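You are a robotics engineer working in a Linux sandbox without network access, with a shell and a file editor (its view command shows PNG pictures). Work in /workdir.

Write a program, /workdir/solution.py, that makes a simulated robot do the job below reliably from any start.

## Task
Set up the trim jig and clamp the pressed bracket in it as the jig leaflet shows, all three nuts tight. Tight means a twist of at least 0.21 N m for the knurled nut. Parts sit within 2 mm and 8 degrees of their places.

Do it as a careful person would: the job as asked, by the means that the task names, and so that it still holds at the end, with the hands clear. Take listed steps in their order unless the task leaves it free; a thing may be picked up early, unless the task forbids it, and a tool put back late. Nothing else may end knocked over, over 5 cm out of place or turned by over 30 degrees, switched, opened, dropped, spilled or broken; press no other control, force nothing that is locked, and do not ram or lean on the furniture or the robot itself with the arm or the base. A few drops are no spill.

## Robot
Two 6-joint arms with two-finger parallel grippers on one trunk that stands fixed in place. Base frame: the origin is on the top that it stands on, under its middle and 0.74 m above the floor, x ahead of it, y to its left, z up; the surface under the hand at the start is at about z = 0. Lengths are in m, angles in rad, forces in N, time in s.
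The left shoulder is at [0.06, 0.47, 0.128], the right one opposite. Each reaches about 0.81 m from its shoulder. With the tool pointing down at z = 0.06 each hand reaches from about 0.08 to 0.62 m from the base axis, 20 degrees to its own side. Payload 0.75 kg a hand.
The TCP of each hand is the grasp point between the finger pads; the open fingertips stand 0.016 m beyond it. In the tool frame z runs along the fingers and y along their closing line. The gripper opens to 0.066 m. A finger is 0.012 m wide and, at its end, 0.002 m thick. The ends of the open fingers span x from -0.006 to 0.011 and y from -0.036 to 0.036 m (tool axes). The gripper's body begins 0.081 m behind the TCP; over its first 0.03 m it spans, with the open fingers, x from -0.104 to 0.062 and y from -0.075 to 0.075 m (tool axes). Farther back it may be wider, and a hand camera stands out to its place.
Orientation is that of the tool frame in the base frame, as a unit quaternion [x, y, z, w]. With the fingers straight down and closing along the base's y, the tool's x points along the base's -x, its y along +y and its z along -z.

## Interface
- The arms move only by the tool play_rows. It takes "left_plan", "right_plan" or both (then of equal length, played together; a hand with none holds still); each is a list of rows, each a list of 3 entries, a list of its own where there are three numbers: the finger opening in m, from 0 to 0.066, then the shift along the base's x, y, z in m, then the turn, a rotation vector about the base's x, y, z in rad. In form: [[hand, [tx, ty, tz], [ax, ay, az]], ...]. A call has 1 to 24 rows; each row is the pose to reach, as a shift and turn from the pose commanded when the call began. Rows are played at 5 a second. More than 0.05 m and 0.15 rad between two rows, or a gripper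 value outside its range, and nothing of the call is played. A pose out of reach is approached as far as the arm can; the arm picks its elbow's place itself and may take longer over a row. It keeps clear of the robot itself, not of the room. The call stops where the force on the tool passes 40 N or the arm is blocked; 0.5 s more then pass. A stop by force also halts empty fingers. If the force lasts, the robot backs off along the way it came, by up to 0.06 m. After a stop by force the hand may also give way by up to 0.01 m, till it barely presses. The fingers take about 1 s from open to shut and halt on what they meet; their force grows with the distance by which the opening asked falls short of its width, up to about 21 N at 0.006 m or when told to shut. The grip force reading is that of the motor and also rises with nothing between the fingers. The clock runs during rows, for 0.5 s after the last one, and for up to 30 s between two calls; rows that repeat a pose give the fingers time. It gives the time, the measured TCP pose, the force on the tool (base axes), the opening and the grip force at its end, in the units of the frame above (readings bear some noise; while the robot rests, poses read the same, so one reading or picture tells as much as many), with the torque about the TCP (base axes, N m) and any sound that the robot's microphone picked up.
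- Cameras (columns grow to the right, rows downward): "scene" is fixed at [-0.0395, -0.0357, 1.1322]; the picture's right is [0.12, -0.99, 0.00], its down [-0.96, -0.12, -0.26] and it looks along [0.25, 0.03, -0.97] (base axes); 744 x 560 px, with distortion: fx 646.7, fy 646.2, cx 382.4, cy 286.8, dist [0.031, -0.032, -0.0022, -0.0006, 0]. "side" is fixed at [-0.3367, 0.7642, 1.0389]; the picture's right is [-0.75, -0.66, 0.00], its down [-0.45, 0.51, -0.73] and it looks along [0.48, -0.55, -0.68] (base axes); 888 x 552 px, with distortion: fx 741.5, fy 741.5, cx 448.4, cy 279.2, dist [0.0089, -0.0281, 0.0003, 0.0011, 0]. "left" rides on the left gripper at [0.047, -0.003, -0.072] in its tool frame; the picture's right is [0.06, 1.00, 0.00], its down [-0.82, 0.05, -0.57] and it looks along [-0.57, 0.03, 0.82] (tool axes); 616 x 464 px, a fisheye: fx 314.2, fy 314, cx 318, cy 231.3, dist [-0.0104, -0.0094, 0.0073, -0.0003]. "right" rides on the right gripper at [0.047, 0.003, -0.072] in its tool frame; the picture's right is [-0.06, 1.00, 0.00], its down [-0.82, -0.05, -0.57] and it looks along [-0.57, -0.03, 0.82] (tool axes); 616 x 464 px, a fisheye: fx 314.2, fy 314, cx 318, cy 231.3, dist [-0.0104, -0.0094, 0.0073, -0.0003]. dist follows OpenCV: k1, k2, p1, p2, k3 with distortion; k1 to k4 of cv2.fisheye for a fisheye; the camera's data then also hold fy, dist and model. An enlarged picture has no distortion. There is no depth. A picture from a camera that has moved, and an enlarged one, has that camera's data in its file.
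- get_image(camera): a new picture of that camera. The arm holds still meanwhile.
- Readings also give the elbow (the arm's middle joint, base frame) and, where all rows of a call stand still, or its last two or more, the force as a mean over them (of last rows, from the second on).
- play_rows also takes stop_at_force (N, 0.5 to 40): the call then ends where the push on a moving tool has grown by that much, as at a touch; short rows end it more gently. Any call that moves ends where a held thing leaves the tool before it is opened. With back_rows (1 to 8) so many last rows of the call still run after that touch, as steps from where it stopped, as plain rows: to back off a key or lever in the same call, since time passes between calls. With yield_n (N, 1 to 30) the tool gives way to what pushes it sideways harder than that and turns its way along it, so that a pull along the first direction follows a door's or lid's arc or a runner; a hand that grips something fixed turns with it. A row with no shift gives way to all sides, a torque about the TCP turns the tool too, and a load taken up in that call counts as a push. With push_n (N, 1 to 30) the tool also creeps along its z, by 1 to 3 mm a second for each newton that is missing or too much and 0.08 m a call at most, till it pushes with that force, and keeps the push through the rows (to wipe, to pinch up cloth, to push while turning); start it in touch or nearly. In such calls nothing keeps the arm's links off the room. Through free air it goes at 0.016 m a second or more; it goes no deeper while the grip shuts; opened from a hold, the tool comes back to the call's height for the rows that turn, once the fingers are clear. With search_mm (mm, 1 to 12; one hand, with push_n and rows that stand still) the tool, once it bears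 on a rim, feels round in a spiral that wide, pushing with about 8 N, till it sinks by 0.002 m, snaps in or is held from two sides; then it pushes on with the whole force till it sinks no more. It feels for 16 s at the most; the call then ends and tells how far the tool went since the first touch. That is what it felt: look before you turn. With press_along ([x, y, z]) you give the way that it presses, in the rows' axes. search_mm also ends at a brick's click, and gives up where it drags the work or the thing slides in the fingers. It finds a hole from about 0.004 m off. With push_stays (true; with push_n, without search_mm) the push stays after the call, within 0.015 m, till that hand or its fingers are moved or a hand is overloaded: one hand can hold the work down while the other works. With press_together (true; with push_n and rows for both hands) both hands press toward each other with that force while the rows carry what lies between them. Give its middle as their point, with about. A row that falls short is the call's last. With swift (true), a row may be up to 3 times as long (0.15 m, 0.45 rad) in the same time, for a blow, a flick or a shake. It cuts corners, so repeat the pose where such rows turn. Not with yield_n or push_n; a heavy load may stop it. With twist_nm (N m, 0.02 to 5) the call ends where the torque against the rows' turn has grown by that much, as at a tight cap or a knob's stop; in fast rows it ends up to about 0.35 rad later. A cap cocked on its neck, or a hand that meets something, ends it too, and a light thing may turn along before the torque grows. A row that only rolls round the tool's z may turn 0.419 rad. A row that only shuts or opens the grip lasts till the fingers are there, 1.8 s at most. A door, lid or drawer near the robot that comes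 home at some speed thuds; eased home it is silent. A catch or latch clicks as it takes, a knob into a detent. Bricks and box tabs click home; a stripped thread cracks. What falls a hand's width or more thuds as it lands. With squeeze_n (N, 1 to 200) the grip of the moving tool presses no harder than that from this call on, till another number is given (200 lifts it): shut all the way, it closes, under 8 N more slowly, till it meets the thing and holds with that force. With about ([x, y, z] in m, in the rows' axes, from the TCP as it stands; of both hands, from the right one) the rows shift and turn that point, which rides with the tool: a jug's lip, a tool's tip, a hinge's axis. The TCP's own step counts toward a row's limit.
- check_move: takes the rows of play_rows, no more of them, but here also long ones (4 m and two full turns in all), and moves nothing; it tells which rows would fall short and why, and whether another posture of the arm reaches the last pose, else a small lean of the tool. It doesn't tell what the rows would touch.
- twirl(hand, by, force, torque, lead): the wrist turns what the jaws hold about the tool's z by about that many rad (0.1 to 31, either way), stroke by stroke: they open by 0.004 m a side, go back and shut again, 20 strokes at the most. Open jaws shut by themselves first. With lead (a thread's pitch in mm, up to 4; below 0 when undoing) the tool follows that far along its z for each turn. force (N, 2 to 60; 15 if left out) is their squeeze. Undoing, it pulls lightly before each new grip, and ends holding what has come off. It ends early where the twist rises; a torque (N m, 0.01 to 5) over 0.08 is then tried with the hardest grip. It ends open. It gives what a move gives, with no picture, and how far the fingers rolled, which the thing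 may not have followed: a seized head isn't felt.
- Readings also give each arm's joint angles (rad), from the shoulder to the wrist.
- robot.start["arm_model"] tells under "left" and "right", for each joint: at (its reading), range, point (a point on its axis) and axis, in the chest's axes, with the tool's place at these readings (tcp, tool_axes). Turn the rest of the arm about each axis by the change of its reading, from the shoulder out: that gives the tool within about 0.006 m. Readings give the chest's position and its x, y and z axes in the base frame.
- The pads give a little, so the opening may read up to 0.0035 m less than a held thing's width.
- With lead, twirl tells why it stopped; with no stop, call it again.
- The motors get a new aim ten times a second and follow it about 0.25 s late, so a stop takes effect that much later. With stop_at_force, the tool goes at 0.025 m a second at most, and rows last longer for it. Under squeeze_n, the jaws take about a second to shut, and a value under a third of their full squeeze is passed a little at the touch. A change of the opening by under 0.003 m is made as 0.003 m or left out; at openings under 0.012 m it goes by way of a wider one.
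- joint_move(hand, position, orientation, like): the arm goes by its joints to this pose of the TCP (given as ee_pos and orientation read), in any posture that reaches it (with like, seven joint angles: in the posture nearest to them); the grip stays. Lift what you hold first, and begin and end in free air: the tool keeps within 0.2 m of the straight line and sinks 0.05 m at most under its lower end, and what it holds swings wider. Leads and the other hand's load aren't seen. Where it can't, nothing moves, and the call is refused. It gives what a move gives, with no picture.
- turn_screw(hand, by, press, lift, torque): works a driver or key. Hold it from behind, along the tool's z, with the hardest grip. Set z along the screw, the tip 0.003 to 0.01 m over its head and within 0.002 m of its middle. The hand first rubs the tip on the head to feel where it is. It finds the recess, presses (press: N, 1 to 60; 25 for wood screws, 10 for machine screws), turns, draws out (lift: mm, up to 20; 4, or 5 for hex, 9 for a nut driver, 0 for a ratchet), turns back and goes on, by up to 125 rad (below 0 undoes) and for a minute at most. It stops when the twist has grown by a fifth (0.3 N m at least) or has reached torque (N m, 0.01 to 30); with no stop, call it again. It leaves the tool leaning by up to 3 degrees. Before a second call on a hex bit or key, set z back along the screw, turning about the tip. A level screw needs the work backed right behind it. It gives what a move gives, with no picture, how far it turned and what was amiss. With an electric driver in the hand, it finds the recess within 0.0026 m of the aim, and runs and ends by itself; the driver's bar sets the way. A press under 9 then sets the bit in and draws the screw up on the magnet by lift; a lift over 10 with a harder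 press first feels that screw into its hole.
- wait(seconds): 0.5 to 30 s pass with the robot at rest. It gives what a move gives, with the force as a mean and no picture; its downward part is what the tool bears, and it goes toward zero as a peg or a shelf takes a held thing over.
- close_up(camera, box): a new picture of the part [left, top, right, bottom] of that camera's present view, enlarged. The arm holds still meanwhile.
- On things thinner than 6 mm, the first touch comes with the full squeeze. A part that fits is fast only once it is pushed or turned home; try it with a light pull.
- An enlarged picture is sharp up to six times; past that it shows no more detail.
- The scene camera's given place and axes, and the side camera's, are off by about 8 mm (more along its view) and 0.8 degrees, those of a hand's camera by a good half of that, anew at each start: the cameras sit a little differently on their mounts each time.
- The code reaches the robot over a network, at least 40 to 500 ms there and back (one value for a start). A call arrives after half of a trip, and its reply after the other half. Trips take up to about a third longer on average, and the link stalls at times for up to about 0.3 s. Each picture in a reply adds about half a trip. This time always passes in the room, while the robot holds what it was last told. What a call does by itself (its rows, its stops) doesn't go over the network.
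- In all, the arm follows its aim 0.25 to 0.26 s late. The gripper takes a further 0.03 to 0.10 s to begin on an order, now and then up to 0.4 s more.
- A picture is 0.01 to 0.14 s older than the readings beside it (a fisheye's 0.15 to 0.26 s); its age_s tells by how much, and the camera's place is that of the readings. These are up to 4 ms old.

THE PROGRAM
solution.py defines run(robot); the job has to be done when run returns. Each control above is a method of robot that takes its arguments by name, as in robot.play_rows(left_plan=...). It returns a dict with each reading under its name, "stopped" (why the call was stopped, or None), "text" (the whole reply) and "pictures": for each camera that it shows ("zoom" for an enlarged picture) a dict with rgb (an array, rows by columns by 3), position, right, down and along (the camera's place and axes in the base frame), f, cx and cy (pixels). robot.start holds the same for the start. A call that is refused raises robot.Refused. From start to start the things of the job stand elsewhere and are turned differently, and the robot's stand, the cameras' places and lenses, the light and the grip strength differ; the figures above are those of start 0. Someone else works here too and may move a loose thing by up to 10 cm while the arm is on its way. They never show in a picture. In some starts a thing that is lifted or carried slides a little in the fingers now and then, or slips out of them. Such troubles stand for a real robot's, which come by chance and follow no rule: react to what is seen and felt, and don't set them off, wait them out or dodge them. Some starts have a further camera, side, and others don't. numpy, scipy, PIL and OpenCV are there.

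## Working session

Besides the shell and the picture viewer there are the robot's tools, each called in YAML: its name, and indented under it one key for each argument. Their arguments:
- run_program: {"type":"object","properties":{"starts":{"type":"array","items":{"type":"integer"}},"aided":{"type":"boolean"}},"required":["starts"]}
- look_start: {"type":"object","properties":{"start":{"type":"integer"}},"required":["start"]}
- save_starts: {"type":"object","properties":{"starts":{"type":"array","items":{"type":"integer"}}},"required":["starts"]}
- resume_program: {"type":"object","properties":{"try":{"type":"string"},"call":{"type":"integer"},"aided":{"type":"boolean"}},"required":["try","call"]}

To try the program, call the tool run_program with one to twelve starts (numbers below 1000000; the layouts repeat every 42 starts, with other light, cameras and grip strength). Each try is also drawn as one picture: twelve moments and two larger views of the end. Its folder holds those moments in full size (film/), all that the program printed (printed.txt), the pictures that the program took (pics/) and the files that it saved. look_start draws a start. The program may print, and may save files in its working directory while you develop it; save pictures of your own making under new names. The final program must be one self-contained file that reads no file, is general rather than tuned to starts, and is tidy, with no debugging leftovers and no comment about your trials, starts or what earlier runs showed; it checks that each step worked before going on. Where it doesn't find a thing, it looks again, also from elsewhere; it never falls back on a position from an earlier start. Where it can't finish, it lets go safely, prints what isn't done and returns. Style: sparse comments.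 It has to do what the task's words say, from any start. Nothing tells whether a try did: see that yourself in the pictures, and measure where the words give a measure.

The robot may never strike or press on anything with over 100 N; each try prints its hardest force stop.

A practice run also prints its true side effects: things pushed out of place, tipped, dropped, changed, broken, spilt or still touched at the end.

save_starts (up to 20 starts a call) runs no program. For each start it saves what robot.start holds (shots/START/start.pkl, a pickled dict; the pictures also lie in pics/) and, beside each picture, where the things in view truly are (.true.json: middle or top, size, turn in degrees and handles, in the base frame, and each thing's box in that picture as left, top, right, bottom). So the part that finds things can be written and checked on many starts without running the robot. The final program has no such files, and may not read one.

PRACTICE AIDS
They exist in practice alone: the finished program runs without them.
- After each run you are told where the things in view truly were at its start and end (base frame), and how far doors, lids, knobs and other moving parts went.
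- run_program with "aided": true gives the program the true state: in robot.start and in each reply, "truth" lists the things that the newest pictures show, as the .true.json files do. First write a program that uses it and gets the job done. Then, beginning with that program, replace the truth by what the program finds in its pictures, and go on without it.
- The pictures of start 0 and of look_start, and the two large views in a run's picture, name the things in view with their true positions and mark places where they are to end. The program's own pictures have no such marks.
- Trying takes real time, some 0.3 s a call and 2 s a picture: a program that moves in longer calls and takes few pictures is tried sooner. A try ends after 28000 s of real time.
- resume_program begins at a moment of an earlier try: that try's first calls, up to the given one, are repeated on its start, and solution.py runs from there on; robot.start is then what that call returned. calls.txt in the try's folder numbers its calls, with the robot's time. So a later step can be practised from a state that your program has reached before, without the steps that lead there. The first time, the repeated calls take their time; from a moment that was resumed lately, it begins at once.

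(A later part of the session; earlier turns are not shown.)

```bash
cd /workdir; cat src/00_head.py src/10_arm.py
```

```text
"""Sets up the trim jig and clamps the bracket in it, in the leaflet's order."""
from contextlib import suppress
from copy import copy
from functools import cache, lru_cache
from itertools import islice, product

import cv2
import numpy as np
from numpy.lib.stride_tricks import sliding_window_view
from scipy.ndimage import grey_dilation, grey_opening, map_coordinates
from scipy.optimize import least_squares
from scipy.spatial.transform import Rotation

MM = 1e-3
X, Y, Z = np.eye(3)
DOWN = np.diag([-1.0, 1.0, -1.0])


class Trouble(Exception):
    """A step did not work out."""


class Lost(Trouble):
    """A part is not where it was taken to be."""

    def __init__(self, part, p):
        super().__init__('the %s is not where it should be' % part.kind.name)
        self.part, self.p = part, p


# ---------------------------------------------------------------- poses

def unit(v):
    return v / np.maximum(np.linalg.norm(v, axis=-1, keepdims=True), 1e-12)


def turn(w):
    return Rotation.from_rotvec(w).as_matrix()


def turn_of(R):
    return Rotation.from_matrix(R).as_rotvec()


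def spin(axis, a):
    """Rotation(s) by a about coordinate axis 0, 1 or 2."""
    a = np.asarray(a, float)
    R = np.zeros(a.shape + (3, 3))
    i, j = (axis + 1) % 3, (axis + 2) % 3
    R[..., axis, axis] = 1
    R[..., i, i] = R[..., j, j] = np.cos(a)
    R[..., j, i] = np.sin(a)
    R[..., i, j] = -np.sin(a)
    return R


def pose(p=(0, 0, 0), R=np.eye(3)):
    p, R = np.asarray(p, float), np.asarray(R, float)
    T = np.zeros(np.broadcast_shapes(p.shape[:-1], R.shape[:-2]) + (4, 4))
    T[..., :3, :3], T[..., :3, 3], T[..., 3, 3] = R, p, 1
    return T


def flat(x, y, yaw, z=0.0):
    return pose((x, y, z), spin(2, yaw))


def inv(T):
    Rt = np.swapaxes(T[..., :3, :3], -1, -2)
    return pose(-(Rt @ T[..., :3, 3:])[..., 0], Rt)


def apply(T, P):
    return np.asarray(P) @ T[:3, :3].T + T[:3, 3]


def shifted(T, d):
    return pose(T[..., :3, 3] + d, T[..., :3, :3])


def twist(x):
    return pose(x[:3], turn(x[3:6]))


def yaw_of(T):
    return np.arctan2(T[1, 0], T[0, 0])


def angle(a, b):
    return np.arccos(np.clip(unit(a) @ unit(b), -1, 1))


def frame_along(z, x=X):
    """Rotation whose third axis is z and whose first axis is nearest to x."""
    z = unit(np.asarray(z, float))
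    y = np.cross(z, x if abs(unit(x) @ z) < 0.999 else Y)
    y = unit(y)
    return np.column_stack([np.cross(y, z), y, z])
# ---------------------------------------------------------------- arms

UPPER, CRANK, FOREARM, HAND = 0.3, 0.0595, 0.3, 0.1998
Q_LOW = np.array([-2.6, -1.5, 0.50, -2.2, 0.22, -2.93])
Q_HIGH = np.array([2.6, 1.16, 2.85, 2.2, 2.10, 2.93])
OPEN, PAD_GIVE = 0.066, 1.6 * MM
SLIP = np.array([0.9, 1.5, 1.5, 2.2, 2.0, 1.5]) * MM
TRUST = np.array([0.7, 0.8, 0.7, 0.5, 0.5, 0.5])
SUBSETS = (np.arange(1, 64)[:, None] >> np.arange(6) & 1).astype(bool)


class Arm:
    """One arm. Joint angles and poses are the calibrated ones; those of the robot's own model are called plain."""

    def __init__(self, robot, name):
        self.robot, self.name = robot, name
        start = robot.start
        model = start['arm_model'][name]
        chest = np.array(start['chest position'])
        self.base = np.array(model['point'][1]) + np.round(chest, 3)
        self.side = np.sign(self.base[1])
        self.signs = np.array([-1, 1, 1, -1, 1, -1.0]) if model['axis'][0][2] < 0 else np.ones(6)
        tool = pose(np.array(model['tcp']) + chest, np.array(model['tool_axes']).T)
        self.nominal_mount = inv(tool) @ given_pose(start['pictures'][name])
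        self.nominal_mount[:3, :3] = Rotation.from_matrix(self.nominal_mount[:3, :3]).as_matrix()
        self.offsets, self.mount_error, self.stand = np.zeros(6), np.zeros(6), np.eye(4)
        self.opening = min(start[name + '_grip_width'], OPEN)
        self.load, self.drags, self.tints = 0.0, [0.05], None
        self.read(start)
        self.lose_track()

    def plain_links(self, q):
        """Frames of the upper arm, the forearm and the tool."""
        R1 = spin(2, q[..., 0]) @ spin(1, q[..., 1])
        R2 = R1 @ spin(1, q[..., 2])
        R = R2 @ spin(2, q[..., 3]) @ spin(1, q[..., 4]) @ spin(2, q[..., 5])
        elbow = self.base + R1 @ np.array([CRANK, 0, UPPER])
        tcp = elbow + R2[..., 2] * FOREARM + R[..., 2] * HAND
        return pose(self.base, R1), pose(elbow, R2), pose(tcp, R)

    def links(self, q):
        return [self.stand @ T for T in self.plain_links(q)]

    def plain_fk(self, q):
        return self.plain_links(np.asarray(q))[2]

    def fk(self, q):
        return self.stand @ self.plain_fk(q)

    def ik(self, T):
        """Joint angles for pose(s) T, and their distance from the nearest limit."""
        return self.plain_ik(inv(self.stand) @ T)

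    def plain_ik(self, T):
        R = T[..., :3, :3]
        w = T[..., :3, 3] - R[..., 2] * HAND - self.base
        upper, crank = np.hypot(UPPER, CRANK), np.arctan2(CRANK, UPPER)
        cos = ((w ** 2).sum(-1) - upper ** 2 - FOREARM ** 2) / (2 * upper * FOREARM)
        bend = np.arccos(np.clip(cos, -1, 1))
        q0 = np.arctan2(w[..., 1], w[..., 0])
        q1 = (np.arctan2(np.hypot(w[..., 0], w[..., 1]), w[..., 2]) - crank
              - np.arctan2(FOREARM * np.sin(bend), upper + FOREARM * np.cos(bend)))
        M = np.swapaxes(spin(2, q0) @ spin(1, q1 + bend + crank), -1, -2) @ R
        q = np.stack([q0, q1, bend + crank, np.arctan2(M[..., 1, 2], M[..., 0, 2]),
                      np.arccos(np.clip(M[..., 2, 2], -1, 1)),
                      np.arctan2(M[..., 2, 1], -M[..., 2, 0])], -1)
        return q, np.minimum(q - Q_LOW, Q_HIGH - q).min(-1)

    def jacobian(self, q, point=None):
        upper, fore, tool = self.links(q)
        point = tool[:3, 3] if point is None else point
        wrist = fore[:3, 3] + fore[:3, 2] * FOREARM
        axes = np.array([Z, fore[:3, 1], fore[:3, 1], fore[:3, 2],
                         fore[:3, :3] @ spin(2, q[3])[:, 1], tool[:3, 2]])
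        pivots = np.array([upper[:3, 3], upper[:3, 3], fore[:3, 3], wrist, wrist, wrist])
        return np.vstack([np.cross(axes, point - pivots).T, axes.T])

    @property
    def q(self):
        return self.reading + self.offsets

    @property
    def tool(self):
        return self.fk(self.q)

    @property
    def mount(self):
        return pose(self.mount_error[:3]) @ self.nominal_mount @ pose(R=turn(self.mount_error[3:]))

    def read(self, reply):
        q = np.delete(reply[self.name + '_joint angles'], 2) * self.signs
        J = self.jacobian(q)[:3]
        miss = reply[self.name + '_ee_pos'] - self.plain_fk(q)[:3, 3]
        self.reading = q + np.linalg.solve(J.T @ J + 0.02 * np.eye(6), J.T @ miss)
        self.width = reply[self.name + '_grip_width']
        self.torque = np.array(reply[self.name + '_wrist_torque'])
        self.reply = reply

    def slack(self, q):
        """How far each joint hangs from its aim under gravity, and half its dead band."""
        _, fore, tool = self.plain_links(q)
        out = spin(2, q[0])[:, 0]
        elbow, tip = (fore[:3, 3] - self.base) @ out, (tool[:3, 3] - self.base) @ out
        wrist = elbow + FOREARM * fore[:3, 2] @ out
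        torque = 9.81 * (0.65 * elbow + 0.845 * wrist + 0.30 * tip) - 6.0
        sag = np.array([0.3, 22.5 + 3.3 * torque, 6.0, 0.5, 0.3, 0.3]) * MM
        band = np.array([3.2, 19.5 + 2.0 * torque, 8.0, 3.0, 3.6, 3.4]) * MM
        return sag + self.give(q, -9.81 * self.load * Z), band

    def give(self, q, force, point=None):
        """Joint deflection under a force on the tool."""
        return self.jacobian(q, point)[:3].T @ force / np.array([250, 265, 227, 80, 90, 60.0])

    def sync(self, q):
        """Goes to q by an absolute move, after which the commanded pose is known."""
        aim = q - self.offsets - self.slack(q)[0]
        T = self.plain_fk(aim)
        self.read(self.robot.joint_move(
            hand=self.name, position=T[:3, 3].tolist(), like=np.insert(aim * self.signs, 2, 0).tolist(),
            orientation=Rotation.from_matrix(T[:3, :3]).as_quat().tolist()))
        self.aim, self.command, self.wander, self.lost = aim, T, np.zeros(6), False

    def lose_track(self):
        """After a move that the robot ended itself, the commanded pose can only be guessed."""
        self.aim = self.reading - self.slack(self.q)[0]
        self.command, self.wander, self.lost = self.plain_fk(self.aim), np.zeros(6), True

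    def play(self, aims, openings=None, **options):
        """Plays joint aims as rows. Returns why the call was stopped, or None."""
        openings = [self.opening] * len(aims) if openings is None else openings
        steps, last = [], self.aim
        for aim, opening in zip(aims, openings):
            n, most = int(abs(aim[5] - last[5])) + 1, 0.146 if (aim - last)[:5].any() else 0.41
            while True:
                between = np.linspace(last, aim, n + 1)
                T = self.plain_fk(between)
                excess = max(np.linalg.norm(np.diff(T[:, :3, 3], axis=0), axis=1).max() / 0.048,
                             np.linalg.norm(turn_of((T[1:] @ inv(T[:-1]))[:, :3, :3]), axis=1).max() / most)
                if excess <= 1:
                    break
                n = max(n + 1, int(n * excess))
            steps += [(q, opening) for q in between[1:]]
            last = aim
        for i in range(0, len(steps), 24):
            A, chunk = self.command, steps[i:i + 24]
            rows = [[float(opening), (B[:3, 3] - A[:3, 3]).round(4).tolist(),
                     turn_of(B[:3, :3] @ A[:3, :3].T).round(4).tolist()]
                    for B, opening in ((self.plain_fk(aim), opening) for aim, opening in chunk)]
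            self.read(self.robot.play_rows(**{self.name + '_plan': rows}, **options))
            self.aim, self.opening = chunk[-1]
            self.command = pose(A[:3, 3] + rows[-1][1], turn(rows[-1][2]) @ A[:3, :3])
            if self.reply['stopped'] or 'out of reach' in self.reply['text']:
                self.lose_track()
                return self.reply['stopped'] or 'out of reach'
        return None

    def aim_for(self, q, way):
        """The aim that drags each joint to q in the given direction."""
        sag, band = self.slack(q)
        return q - self.offsets - sag - self.wander + way * band

    def follow(self, path, opening=None, push=None, rest=1, **options):
        """Follows joint waypoints, leading each joint by its dead band."""
        aims, last, way = [], self.q, np.zeros(6)
        for q in path:
            moving = np.abs(q - last) > 0.6 * MM
            way = np.where(moving, np.sign(q - last), way)
            if not aims:
                aims.append(self.aim_for(last, 0.8 * way))
            aims.append(self.aim_for(q, way))
            last = np.where(moving, q, last)
        if push is not None:
            aims += [aims[-1] + self.give(q, push) * f for f in (0.5, 1.0)]
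        aims += [aims[-1]] * rest
        stopped = self.play(aims, None if opening is None else [opening] * len(aims), **options)
        if push is None and not stopped:
            self.learn(q, way)
        return stopped

    def learn(self, q, way):
        limit = np.inf if self.lost else 15 * MM
        self.wander = np.clip(self.wander + (self.q - q) * np.abs(way) * TRUST, -limit, limit)

    def line(self, T, step=0.03, start=None):
        """Joint waypoints on the straight line to pose T."""
        A = self.tool if start is None else start
        d, w = T[:3, 3] - A[:3, 3], turn_of(T[:3, :3] @ A[:3, :3].T)
        n = int(max(np.linalg.norm(d) / step, np.linalg.norm(w) / (3 * step))) + 1
        f = np.arange(1, n + 1)[:, None] / n
        q, margin = self.ik(pose(A[:3, 3] + f * d, turn(f * w) @ A[:3, :3]))
        if margin.min() < -0.09:
            raise Trouble('a pose is out of reach')
        return list(q)

    def miss(self, T, point):
        return np.r_[apply(T, point) - apply(self.tool, point), turn_of(T[:3, :3] @ self.tool[:3, :3].T)]

    def nudge(self, T, point, tolerance):
        """One small move toward T. Joints stick and slip, so only those that are worth it are moved."""
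        J = self.jacobian(self.q, apply(self.tool, point))
        Jw, error = J / tolerance[:, None], self.miss(T, point) / tolerance
        best = (np.inf, None, None)
        for joints in SUBSETS:
            step = np.zeros(6)
            step[joints] = np.linalg.solve(Jw[:, joints].T @ Jw[:, joints] + np.eye(joints.sum()) * 100,
                                           Jw[:, joints].T @ error)
            aim = np.where(joints, self.aim_for(self.q + step, np.sign(step)), self.aim)
            travel = np.linalg.norm(J[:3] @ (aim - self.aim))
            cost = (((Jw @ step - error) ** 2).sum() + ((Jw * SLIP * joints) ** 2).sum()
                    + min(travel, 0.015) * 0.06 * MM / tolerance[0] ** 2)
            best = min(best, (cost, step, aim), key=lambda b: b[0])
        goal = self.q + best[1]
        stopped = self.play([best[2]] * 2)
        if not stopped:
            self.learn(goal, np.sign(best[1]))
        return stopped

    def settle(self, T, point=(0, 0, 0), across=0.6 * MM, along=1.0 * MM, lean=0.015, tries=8):
        """Small corrections till the given point of the tool is where pose T puts it."""
        for _ in range(tries):
            miss = self.miss(T, point)
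            there = np.hypot(*miss[:2]) < across and abs(miss[2]) < along and np.linalg.norm(miss[3:]) < lean
            if there or self.nudge(T, point, np.array([across, across, along, lean, lean, lean])):
                return

    def dip(self, depth, point, force):
        """Lowers a point of the tool by the shoulder alone, then presses and stirs it so that it finds a chamfer."""
        q, way, tip = self.q, np.eye(6)[1], apply(self.tool, point)
        step = way * depth / -self.jacobian(q, tip)[2, 1]
        aims = [self.aim_for(q + f * step, way) for f in (0, 0.5, 1)]
        stirs = [self.give(q, -min(k / 2 + 0.5, 1) * force * Z, tip) + self.give(q, stir * spin(2, 1.2 * k) @ X, tip) * (1 - way)
                 for k, stir in enumerate([0] * 2 + [2.0] * 3 + [3.5] * 11 + [1.5, 0, 0])]
        return self.play(aims + [aims[-1] + stir for stir in stirs])

    def roll(self, to, **options):
        return self.play([np.r_[self.aim[:5], to - self.offsets[5]]] * 2, **options)

    def grip(self, opening):
        return self.play([self.aim], [opening])

    def holds(self, width):
        """Whether the shut fingers have something of about this width between them."""
        return self.opening == 0 and abs(self.width + PAD_GIVE - width) < 3.5 * MM
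```

```bash
cd /workdir; cat src/45_find.py src/42_kinds.py
```

```text
# ---------------------------------------------------------------- finding things

PATCH_CELL = 1.5 * MM


def pooled(views, P, values):
    """The mean over the views of values(view, pixels) at a grid of points; near, steep views count most."""
    total, weights = 0, np.full(P.shape[:2], 0.05, np.float32)
    for view in views:
        d = P - view.eye
        distance = np.linalg.norm(d, axis=2)
        near = distance < 0.5
        if not near.any():
            continue
        uv = view.project(P).astype(np.float32)
        weight = sample(free_pixels(view), uv) * view.inside(uv) * ramp(distance, 0.5, 0.3) * d[..., 2] ** 2 / distance ** 2
        weight = weight.astype(np.float32)
        total, weights = total + values(view, uv) * weight[..., None], weights + weight
    return total / weights[..., None], weights


def peaks(score, floor, apart):
    """Indices of the local maxima above a floor, best first."""
    found = np.argwhere((score >= grey_dilation(score, (apart,) * score.ndim)) & (score > floor))
    return found[np.argsort(-score[tuple(found.T)])]


def coloured_spots(views, world, colours, low, high):
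    """For each colour, the places at which most views see it."""
    cell, levels = 4 * MM, np.array([11, 19, 27, 35, 43, 53, 64, 76]) * MM
    votes = []
    for z in levels:
        P = level_grid(low, high, z, cell)
        vote, weight = pooled(views, P, lambda view, uv: np.dstack([colouredness(view, c, uv) for c in colours]))
        vote[(world.gaps(P) < 6 * MM) | (weight < 0.5)] = -1
        votes.append(np.atleast_3d(cv2.GaussianBlur(vote, (0, 0), 1.0)))
    votes = np.array(votes)
    return {colour: [np.r_[low + cell * ij, levels[votes[:, ij[0], ij[1], k].argmax()]]
                     for ij in peaks(votes[..., k].max(0), -0.25, 5)[:12]] for k, colour in enumerate(colours)}


def nearest_views(views, p, count, things=()):
    """The views that see the place best."""
    around = p + np.vstack([np.eye(3), -np.eye(3)[:2]]) * 0.012
    worth = [np.sqrt(view.scale(p)) * visible(view, around, things).mean() ** 2
             if view.inside(view.project(p), 8) and np.linalg.norm(p - view.eye) < 0.5 else 0 for view in views]
    return [views[i] for i in np.argsort(worth)[::-1][:count] if worth[i] > 0.3 * max(worth)]


@cache
def silhouette(kind, degrees):
    """The kind's silhouette when its axis leans by that much from the line of sight, toward the columns."""
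    half = int(kind.shape.radius * 1.2 / PATCH_CELL) + 1
    uv = ((kind.body - kind.centre) @ spin(1, np.radians(degrees)).T)[:, :2] / PATCH_CELL + half
    fine = np.zeros((3 * (2 * half + 1),) * 2, np.uint8)
    fine[tuple(np.round(uv[:, ::-1] * 3 + 1).astype(int).T)] = 1
    fine = cv2.morphologyEx(fine, cv2.MORPH_CLOSE, disc(5))
    return cv2.resize(fine.astype(np.float32), (2 * half + 1,) * 2, interpolation=cv2.INTER_AREA)


def directions():
    rings = [(0, 1), (15, 6), (30, 12), (45, 18), (60, 20), (75, 24), (90, 24), (108, 20), (126, 16), (145, 10), (180, 1)]
    return np.array([spin(2, 2 * np.pi * k / n) @ spin(1, np.radians(tilt)) @ Z for tilt, n in rings for k in range(n)])


def silhouette_poses(kind, colour, p, views, things):
    """For each direction of a round part's axis, its best pose near p and the share of its colour found there."""
    size, slack = silhouette(kind, 0).shape[0], 12
    line = (np.arange(size + 2 * slack) - size // 2 - slack) * PATCH_CELL
    shifts = np.stack(np.meshgrid(*[np.arange(-5, 6) * 2 * MM] * 3), -1).reshape(-1, 3)
    axes = directions()
    scores, areas = np.zeros((len(axes), len(shifts))), np.zeros(len(axes))
    for view in views:
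        R = frame_along(p - view.eye)
        P = p + line[None, :, None] * R[:, 0] + line[:, None, None] * R[:, 1]
        before = P[::3, ::3] - R[:, 2] * 0.008
        seen = (visible(view, before.reshape(-1, 3), things) | (before[..., 2].ravel() < 0)).reshape(before.shape[:2])
        seen = cv2.resize(seen.astype(np.float32), P.shape[:2])
        patch = colouredness(view, colour, view.project(P))
        patch = np.where(patch > 0, patch, patch * (0.3 + 0.7 * seen)) * view.inside(view.project(P))
        places = (shifts @ R[:, :2] / PATCH_CELL + slack)[None]
        windows = sliding_window_view(patch.astype(np.float32), (size, size)).reshape(-1, size * size)
        masks = np.array([cv2.warpAffine(silhouette(kind, int(np.round(np.degrees(np.arccos(np.clip(z, -1, 1))) / 6) * 6)),
                                         cv2.getRotationMatrix2D((size // 2,) * 2, -np.degrees(np.arctan2(y, x)), 1),
                                         (size, size)).ravel() for x, y, z in axes @ R])
        scores += [sample(match.reshape(2 * slack + 1, -1), places)[0] for match in masks @ windows.T]
        areas += masks.sum(1)
    R = np.array([frame_along(axis) for axis in axes])
    return pose(p + shifts[scores.argmax(1)] - R @ kind.centre, R), scores.max(1) / len(views), scores.max(1) / areas


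def edge_field(views, low, high, z, cell):
    """Strength and direction (as a doubled angle) of the edges that the views agree on at the level z."""
    def doubled(view, uv):
        image = sample(view.smooth(), uv)
        gx, gy = (cv2.Sobel(image, cv2.CV_32F, *order, scale=0.25) for order in ((0, 1), (1, 0)))
        power = (gx * gx + gy * gy).sum(2) + 0.01
        return np.dstack([(gy * gy - gx * gx).sum(2) / power, -2 * (gx * gy).sum(2) / power])

    return cv2.GaussianBlur(pooled(views, level_grid(low, high, z, cell), doubled)[0].astype(np.float32), (0, 0), 0.8)


@cache
def top_edges(shape):
    """The level edges that show from above."""
    edges = shape.edges(Z)
    edges = edges[(np.abs(edges[:, 5]) < 0.1) & (edges[:, 2] > 2 * MM)]
    return edges[shape.distance(edges[:, None, :3] + np.arange(1, 30, 2)[:, None] * MM * Z).min(1) > -0.2 * MM]


def level_poses(shape, views, low, high, z, yaws, count, cell=2 * MM):
    """The likeliest poses of a shape that lies level on the height z."""
    edges = top_edges(shape)
    groups = np.round(edges[:, 2] / (8 * MM))
    layers = [edges[groups == g] for g in np.unique(groups)]
    fields = [edge_field(views, low, high, z + layer[:, 2].mean(), cell) for layer in layers]
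    half = int(np.linalg.norm(edges[:, :2], axis=1).max() / cell) + 2
    scores = np.zeros((len(yaws),) + fields[0].shape[:2], np.float32)
    for score, yaw in zip(scores, yaws):
        for layer, field in zip(layers, fields):
            x, y, _, dx, dy, _ = moved(flat(0, 0, yaw), layer).T
            for k, part in enumerate((dx * dx - dy * dy, 2 * dx * dy)):
                kernel = np.zeros((2 * half + 1,) * 2, np.float32)
                np.add.at(kernel, (np.round(x / cell).astype(int) + half, np.round(y / cell).astype(int) + half), part)
                score += cv2.filter2D(field[..., k], -1, kernel / len(edges), borderType=cv2.BORDER_CONSTANT)
    return [flat(*(low + cell * ij), yaws[scores[:, ij[0], ij[1]].argmax()], z)
            for ij in peaks(scores.max(0), 0.05, 7)[:count]]


def best_fit(shape, guesses, views, doubt, things=()):
    """The best of the fits from several guesses, and its support."""
    fits = [fit(shape, T, nearest_views(views, apply(T, shape.middle), 6), doubt, things) for T in guesses]
    return max(fits, key=lambda f: f[1], default=(None, 0.0))


def levelled(kind, T, world):
    """The pose with the part exactly upright or lying on its support, if it nearly is."""
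    tilt = np.degrees(angle(T[:3, 2], Z))
    lying = kind.round and kind is not WASHERS and abs(tilt - 90) < 7
    if not (lying or min(tilt, 180 - tilt) < (9 if kind.colour != 'grey' else 2)):
        return T
    R = frame_along(T[:3, 2] * ((1, 1, 0) if lying else Z), T[:3, 0])
    level = pose(apply(T, kind.centre) - R @ kind.centre, R)
    P = apply(level, kind.skin)
    rises = np.arange(-5, 5, 0.25) * MM
    gaps = world.gaps(P + rises[:, None, None] * Z)
    beside = gaps[-1] < 2 * MM
    free = gaps[:, ~beside].min(1, initial=1) > 0
    if free[0] or not free[-1]:
        return T
    borne = P[~beside & (gaps[free.argmax()] < 0.8 * MM)]
    if kind.round and not lying and np.hypot(*(borne.mean(0) - apply(level, kind.centre))[:2]) > 6 * MM:
        return T
    return shifted(level, (rises[free.argmax()] - 0.1 * MM) * Z)


def astray(kind, T, world):
    """By how much the part would float or sink in."""
    return max(abs(world.gaps(apply(T, kind.skin)).min()) - 1.5 * MM, 0)


def recognise(kinds, colour, p, views, world):
    """Which of the round kinds lies at p and how: (merit, kind, pose). A merit over 1 is a sure find."""
    things = world.things()
    views = nearest_views(views, p, 7, things)
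    if len(views) < 2:
        return 0.0, None, None
    trials = {kind: silhouette_poses(kind, colour, p, views, things) for kind in kinds}
    most = max(evidence.max() for _, evidence, _ in trials.values())
    found = [(0.0, None, None)]
    for kind, (poses, evidence, share) in trials.items():
        gap = np.array([world.gaps(apply(T, kind.skin)).min() for T in poses])
        promise = evidence / max(most, 1e-9) - 20 * np.maximum(np.abs(gap) - 3 * MM, 0)
        promise[[0, -1]] += 0.1, 0.1 * (kind in (RESTS, NUTS))
        chosen = []
        for i in np.argsort(-promise):
            if promise[i] < max(promise.max() - 0.15, 0.6) or share[i] < 0.15 or len(chosen) == 5:
                break
            if any(angle(poses[i, :3, 2], poses[j, :3, 2]) < 0.6 for j in chosen):
                continue
            chosen.append(i)
            lean = 0.03 if i in (0, len(poses) - 1) else 0.2
            T, found_edges = fit(kind.shape, poses[i], views[:5], [2 * MM] * 3 + [lean] * 3, things)
            T = levelled(kind, T, world)
            found.append((found_edges + 0.5 * evidence[i] / most + 0.3 * min(share[i], 0.7) - 40 * astray(kind, T, world)
                          + 0.04 * (T[2, 2] > 0.9999), kind, T))
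            if i == 0 and found[-1][0] > 1.25:
                break
    return max(found, key=lambda f: f[0])


def find_round_parts(kinds, views, world, low, high):
    """Pegs and nuts, as (merit, kind, pose)."""
    colours = sorted({kind.colour for kind in kinds})
    found = []
    for colour, spots in coloured_spots(views, world, colours, low, high).items():
        alike = [kind for kind in ORDER if kind.colour == colour]
        for p in spots:
            if not any(kind.shape.distance(apply(inv(T), p[None]))[0] < 4 * MM for merit, kind, T in found if merit > 1):
                best = recognise(alike, colour, p, views, world)
                if colour == 'black' and 0 < best[0] < 1.3:
                    best = max(best, recognise(alike, 'jet', p, views, world), key=lambda f: f[0])
                found += [best] if best[1] else []
    return found


def find_leaflet(views, near):
    """The leaflet's pose and its support: first by its foot, then by its sides."""
    guesses = [near @ flat(x * MM, 0, yaw) for x in range(-35, 26, 10) for yaw in (-0.04, 0.04)]
    foot, _ = max((fit(LEAFLET_FOOT, T, views, [4 * MM] + [1e-4] * 4 + [0.03]) for T in guesses), key=lambda f: f[1])
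    slid = max((foot @ at(0, y) for y in range(-110, 111, 2)), key=lambda T: support(LEAFLET_RIM, T, views))
    return fit(LEAFLET_RIM, slid, views, [2 * MM, 2 * MM, 1e-4, 1e-4, 1e-4, 0.01])


def find_fixtures(views, world):
    """Adds the leaflet, the rack, and the tray with its parts."""
    plate, sliding = world.plate, [2 * MM, 2 * MM, 1e-4, 1e-4, 1e-4, 0.02]
    yaws = yaw_of(plate) + np.radians(np.arange(-30, 31, 3))
    T, found_edges = find_leaflet(views, world.fixtures[LEAFLET_RANGE])
    if found_edges > 0.45:
        world.fixtures[LEAFLET] = T
        del world.fixtures[LEAFLET_RANGE]
    for shape, corners in ((RACK, ((-0.2, 0.13), (0.2, 0.45))), (FULL_TRAY, ((-0.25, -0.58), (0.3, -0.1)))):
        T, found_edges = best_fit(shape, level_poses(shape, views, *(plate[:2, 3] + corners), 0, yaws, 2), views, sliding)
        if found_edges > 0.3:
            world.fixtures[TRAY if shape is FULL_TRAY else shape] = T
    if TRAY in world.fixtures:
        world.parts += [Part(STRAPS if shape is STRAP else WASHERS, world.fixtures[TRAY] @ T) for shape, T in TRAY_PLACES]


def strange_edges(view, world, blur):
    """Strength and direction (as a doubled angle) of the edges that are not those of known things or the leaflet's print."""
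    gx, gy = (cv2.Sobel(view.smooth(), cv2.CV_32F, *order, scale=0.25) for order in ((1, 0), (0, 1)))
    step = np.sqrt((gx * gx + gy * gy).sum(2)) + 1e-6
    ridge = np.maximum(step - grey_opening(step, (7, 7)) - view.grain(), 0)
    strength = ridge / (ridge + 3 * view.grain()) * (step / grey_dilation(step, (3, 3))) ** 4 * free_pixels(view)
    if LEAFLET in world.fixtures:
        for x, y in product(range(0, 142, 8), range(-200, 201, 20)):
            corners = np.array([(x + a, y + b, 1.83 * (x + a)) for a, b in oblong(5, 11)]) * MM
            uv = view.project(apply(world.fixtures[LEAFLET], corners))
            if view.inside(uv).any():
                cv2.fillConvexPoly(strength, uv.round().astype(np.int32), 0)
    things = world.things()
    for probes in (probes for thing in things if (probes := Probes(view, *thing, MM, things)).count):
        for uv, along in zip(probes.uv, probes.normal[:, ::-1] * (1, -1) * 6 * MM * probes.scale[:, None]):
            cv2.line(strength, *np.round([uv - along, uv + along]).astype(int).tolist(), 0, 4)
    doubled = np.dstack([(gy * gy - gx * gx).sum(2), -2 * (gx * gy).sum(2)]) * (strength / step ** 2)[..., None]
    return cv2.GaussianBlur(doubled, (0, 0), blur) * np.float32(blur)


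class EdgeSpace:
    """Cells of space, each with a matrix M such that d M d tells how well the views agree on a strange edge along d."""

    CELL = 2.5 * MM

    def __init__(self, views, world, low, high):
        self.P = np.stack([level_grid(low, high, z, self.CELL).astype(np.float32) for z in np.arange(-1, 40) * self.CELL], 2)
        self.gaps = np.array([world.gaps(layer) for layer in self.P])
        self.M = np.zeros(self.P.shape + (3,), np.float32)
        for view in views:
            image = strange_edges(view, world, 0.5 * self.CELL * view.scale(self.P.mean((0, 1, 2))))
            for M, P, gaps in zip(self.M, self.P, self.gaps):
                uv, weight = view.project(P), ramp(gaps, MM, 3 * MM) / len(views)
                c, s = (sample(image, uv).transpose(2, 0, 1) * view.inside(uv) * weight)[..., None, None]
                b = unit(np.cross(P - view.eye, view.T[:3, 0]))
                a = unit(np.cross(b, P - view.eye))
                aa, ab, bb = (u[..., None] * v[..., None, :] for u, v in ((a, a), (a, b), (b, b)))
                M += c * (aa - bb) + s * (ab + ab.swapaxes(-1, -2))

    def cells(self, T, point):
        ijk = np.round((T[:, :3, :3] @ point + T[:, :3, 3] - self.P[0, 0, 0]) / self.CELL).astype(int)
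        return np.ravel_multi_index(ijk.T, self.gaps.shape, 'clip')

    def strongest(self, count):
        """Frames whose z axes lie on the strongest edges near the known things."""
        power = np.sqrt(np.einsum('...ij,...ij', self.M, self.M)) * (self.gaps < FAR)
        cells = tuple(peaks(power, 0, 3)[:count].T)
        return pose(self.P[cells], [frame_along(d) for d in np.linalg.eigh(self.M[cells])[1][..., -1]])

    def scores(self, kind, T):
        """How well the upper edges, both along and across, are seen at poses T; 0 where the part would not rest."""
        gap = np.min([self.gaps.flat[self.cells(T, point)] for point in kind.skin[::len(kind.skin) // 30]], 0)
        resting = (np.abs(gap) < 4.5 * MM) & (T[:, 2, 2] > -0.2)
        edges, sums, T = top_edges(kind.shape), np.zeros((2, len(T))), T[resting]
        for edge in edges[::len(edges) // 70 + 1]:
            d, M = T[:, :3, :3] @ edge[3:], self.M.reshape(-1, 3, 3)[self.cells(T, edge[:3])]
            sums[int(abs(edge[3]) > 0.9), resting] += np.einsum('ni,nij,nj->n', d, M, d)
        return np.maximum(sums, 0).prod(0)


def tumbled_poses(kind, views, world, low, high, count=6):
    """The likeliest poses at any tilt: the part's edges are laid on edges in space, and the best trials are bred."""
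    space, rng = EdgeSpace(views, world, low, high), np.random.default_rng(0)
    seeds, edges = space.strongest(800), top_edges(kind.shape)
    on_edge = inv(pose(np.tile(edges[:, :3], (2, 1)), [frame_along(d) for d in np.vstack([edges[:, 3:], -edges[:, 3:]])]))
    T = np.zeros((0, 4, 4))
    for n in [100000] * 5:
        T = np.concatenate([T, rng.choice(seeds, n) @ pose(R=spin(2, rng.uniform(0, 2 * np.pi, n))) @ rng.choice(on_edge, n)])
        T = T[np.argsort(-space.scores(kind, T))[:400]]
    for spread in np.geomspace(4 * MM, MM, 10):
        x = rng.normal(0, spread, (30 * len(T), 6)) * (rng.random((30 * len(T), 6)) < 0.4)
        x[:len(T)] = 0
        trials = np.tile(T, (30, 1, 1)) @ pose(x[:, :3], turn(x[:, 3:] * (2, 1, 1) / kind.shape.radius))
        T = trials.reshape(30, -1, 4, 4)[space.scores(kind, trials).reshape(30, -1).argmax(0), np.arange(len(T))]
    best = []
    for A in T[np.argsort(-space.scores(kind, T))]:
        if len(best) < count and all(np.abs(apply(A, kind.skin) - apply(B, kind.skin)).max() > 10 * MM for B in best):
            best.append(A)
    return best


def overhang(kind, T, world):
    """How far the part's centre of mass would lie beyond what bears it."""
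    P = apply(T, kind.skin)
    gaps = world.gaps(P)
    borne = P[gaps < max(gaps.min(), 0) + 2.5 * MM] - apply(T, kind.centre)
    return max((borne @ spin(2, np.arange(16) * np.pi / 8)[..., 0].T).min(0).max(), 0)


def discount(shape, T, views, things, known):
    """What to take off a fit's support where little of the shape shows, or its edges are those of known things."""
    borrowed, count = 0.0, 1e-3
    for view in nearest_views(views, apply(T, shape.middle), 6):
        if view not in known:
            known[view] = [p for p in (Probes(view, *thing, MM, things) for thing in things) if p.count]
        probes = Probes(view, shape, T, MM, things)
        if probes.count:
            shared = np.zeros(probes.count, bool)
            for other in known[view]:
                d = probes.uv[:, None] - other.uv
                shared |= ((np.abs((d * other.normal).sum(2)) < 1.5) & (np.linalg.norm(d, axis=2) < 6 * MM * other.scale)
                           & (np.abs(probes.normal @ other.normal.T) > 0.96)).any(1)
            borrowed, count = borrowed + np.maximum(probes.support(T) - 0.3, 0)[shared].sum(), count + probes.count
    return borrowed / count + max(0.3 * np.sqrt(len(shape.edges(Z)) / count) - 0.2, 0)


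def find_flat_parts(kind, views, world, low, high, tumbled):
    """Brackets, straps or washers, as (merit, kind, pose)."""
    shape, things, found, known = kind.shape, world.things(), [], {}
    yaws = np.radians([0] if kind.round else np.arange(0, 180, 2.5) if kind is BRACKETS else np.arange(0, 360, 6))
    guesses = tumbled_poses(kind, views, world, low, high) if tumbled else []
    heights = np.array([0, 9, 19, 28, 38, 50] if kind is BRACKETS else [0, 4, 9, 15, 19, 26, 34, 41, 51, 59, 67]) * MM
    postures = [(shape, pose(), z) for z in heights]
    if tumbled and kind is STRAPS:
        postures += [(STRAP_ON_EDGE, ON_EDGE, z * MM) for z in (0, 4, 15, 18, 41)]
    for posed, posture, z in postures:
        levels = [T @ posture for T in level_poses(posed, views, low, high, z, yaws, 20)]
        levels = [T for T in levels if np.mean(world.gaps(apply(T, kind.body[::37])) < 0) < 0.3][:4]
        guesses += [T for T in levels if abs(world.gaps(apply(T, kind.skin)).min()) < 5 * MM]
    for T in guesses:
        T, found_edges = best_fit(shape, [T], views, [2 * MM] * 3 + [3 * MM / shape.radius] * 3, things)
        T = levelled(kind, right_way_round(T, views) if kind is BRACKETS else T, world)
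        merit = 0.7 + found_edges - 40 * astray(kind, T, world) - min(10 * overhang(kind, T, world), 0.12)
        flush = np.mean(world.gaps(apply(T, top_edges(shape)[:, :3])) < 1.2 * MM)
        if merit > 0.85 and flush < 0.4:
            found.append((merit - discount(shape, T, views, things, known), kind, T))
    return found


def find_parts(kinds, views, world, low=-np.inf, high=np.inf, tumbled=False):
    """Parts of these kinds that the world does not know yet, as (merit, kind, pose), best first."""
    low, high = np.maximum(low, world.table[0]), np.minimum(high, world.table[1])
    coloured = [kind for kind in kinds if kind.colour != 'grey']
    found = find_round_parts(coloured, views, world, low, high) if coloured else []
    found += [f for kind in kinds if kind not in coloured for f in find_flat_parts(kind, views, world, low, high, tumbled)]
    found.sort(key=lambda f: -f[0])
    middles = np.array([apply(T, kind.centre) for _, kind, T in found])
    return [f for i, f in enumerate(found) if (np.linalg.norm(middles[:i] - middles[i], axis=1) > 5 * MM).all()]


def right_way_round(T, views):
    """The bracket's pose, turned by half a turn if its pin holes are seen on the other flange."""
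    near = [view for view in views if view.scale(T[:3, 3]) > 700]
    turned = T @ flat(0, 0, np.pi)
    return turned if support(PIN_HOLES, turned, near) > support(PIN_HOLES, T, near) + 0.15 else T
# ---------------------------------------------------------------- the kinds of parts

class Hold:
    """A way to hold a part: the pads' point (tool x, z) lies on the part's point; all in mm and degrees."""

    def __init__(self, point, pad, pitch, width, cost=0.0, frame=np.eye(3), final=True):
        R = frame @ spin(1, -np.radians(pitch)) @ DOWN
        self.G = pose((np.array(point) - R @ (pad[0], 0, pad[1])) * MM, R)
        self.width, self.cost, self.final = width * MM, cost, final

    def at(self, G):
        hold = copy(self)
        hold.G = G
        return hold


PITCHES = (0, 15, -15, 28, -28, 40, -40, 50, -50, 62, -62, 76, -76, 90, -90, 110, -110, 130, -130, 155, -155, 180)
END_ON = (-15, -28, -40)  # the camera looks along the part and sees its lean poorly
ENDWISE = spin(0, np.pi / 2)


def peg_holds(width, length, heights):
    holds = [Hold((0, 0, height), pad, pitch, width, cost + extra + 0.2 * (pitch in END_ON), final=abs(pitch) < 65)
             for height, cost in heights for pad, extra in (((3.5, 7), 0), ((4.5, 10.5), 0.08)) for pitch in PITCHES]
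    holds += [Hold((0, 0, 6), (4.5, 12.5), pitch, 11.8, 0.9, final=False) for pitch in (90, -90, 70, -70, 110, -110)]
    if length < 50:
        holds.append(Hold((0, 0, length / 2), (4, 9), 0, length, 0.8, ENDWISE, False))
    return holds


def bar_holds(points, pad, width, frame):
    return [Hold(point, pad, pitch, width, cost + abs(pitch) / 150, frame @ spin(2, yaw))
            for point, cost in points for yaw in (0, np.pi) for pitch in PITCHES[:7]]


class Kind:
    """A kind of part. Its seats are given in the plate's frame. It slides into them over the depth, is let go
    short of them by so much, and then falls by so much (all in mm)."""

    def __init__(self, name, shape, colour, mass, seats, depth, holds, flips=False, short=0, fall=0):
        self.name, self.shape, self.colour, self.mass = name, shape, colour, mass
        self.seats = [at(*seat[:3]) @ flat(0, 0, np.radians(seat[3]) if seat[3:] else 0) for seat in seats]
        self.depth, self.short, self.fall, self.holds = depth * MM, short * MM, fall * MM, holds
        self.round = isinstance(shape.solids[0][0], Turned)
        self.symmetries = pose(R=spin(2, np.arange(24 if self.round else 1) * np.pi / 12))
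        if flips:
            over = pose(shape.middle * (0, 0, 2), spin(0, np.pi))
            self.symmetries = np.concatenate([self.symmetries, over @ self.symmetries])
        step = max(shape.radius / 25, 0.8 * MM)
        grid = np.stack(np.meshgrid(*(np.arange(a + step / 2, b, step) for a, b in shape.box.T)), -1).reshape(-1, 3)
        self.body = grid[shape.distance(grid) < 0]
        self.centre = self.body.mean(0) * ((0, 0, 1) if self.round else 1)
        lines = shape.edges(X)[:, :3]
        if self.round:
            lines = np.vstack([lines @ spin(2, a) for a in np.arange(4) * np.pi / 4])
        self.skin = lines[np.unique(np.floor(lines / (4 * MM)), axis=0, return_index=True)[1]]


RESTS = Kind('rest button', REST, 'black', 0.07, [(32, 0, 6), (-32, 96, 6), (-32, -96, 6)], 12,
             peg_holds(22, 32, [(24.5, 0), (28, 0.2), (20, 0.1)]))
PINS = Kind('locating pin', PIN, 'brass', 0.08, [(32, 96, 6), (32, -96, 6)], 12,
            peg_holds(22, 46, [(24.5, 0), (28, 0.2), (20, 0.1)]))
HEELS = Kind('heel post', HEEL, 'blue', 0.07, [(96, 0, 6), (-96, 96, 6), (-96, -96, 6)], 12,
             peg_holds(22, 40, [(26, 0), (30, 0.2), (20, 0.1)]))
GUIDES = Kind('guide post', GUIDE, 'red', 0.06, [(0, 128, 6), (0, -128, 6)], 12,
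              peg_holds(20.7, 72, [(38, 0), (50, 0.1), (26, 0.1)]))
BRACKETS = Kind('bracket', BRACKET, 'grey', 0.25, [(0, 0, 38)], 14,
                bar_holds([((0, 0, 18), 0), ((0, 20, 18), 0.5), ((0, -20, 18), 0.5)], (3.5, 7), 40, spin(2, np.pi / 2)))
STRAPS = Kind('strap', STRAP, 'grey', 0.06, [(x, y, 41, 180 * (x > 0)) for x, y in STUDS], 25.7,
              bar_holds([((-5, 0, 5), 0), ((-20, 0, 5), 0.3), ((10, 0, 5), 0.3)], (4.5, 12.5), 24, np.eye(3)), True)
WASHERS = Kind('washer', WASHER, 'grey', 0.01, [(x, y, 51) for x, y in STUDS], 15.7,
               [Hold((0, 0, 2), (4.5, z), pitch, 24, cost + abs(pitch) / 150)
                for z, cost in ((11, 0), (14.7, 0.4)) for pitch in PITCHES[:7]], True, short=3, fall=3)
NUTS = Kind('nut', NUT, 'brass', 0.04, [(x, y, 55) for x, y in STUDS], 11.7,
            [Hold((0, 0, 11.5 if abs(pitch) < 120 else 8.5), pad, pitch, 27.5, cost, final=abs(pitch) < 65)
             for pad, cost in (((3.5, 7), 0), ((4.5, 11), 0.08)) for pitch in PITCHES]
            + [Hold((0, 0, 8.5), (4, 9), 0, 17, 0.8, ENDWISE, False)], short=7.4)
PEGS = [RESTS, PINS, HEELS, GUIDES]
ORDER = PEGS + [BRACKETS, STRAPS, WASHERS, NUTS]
```

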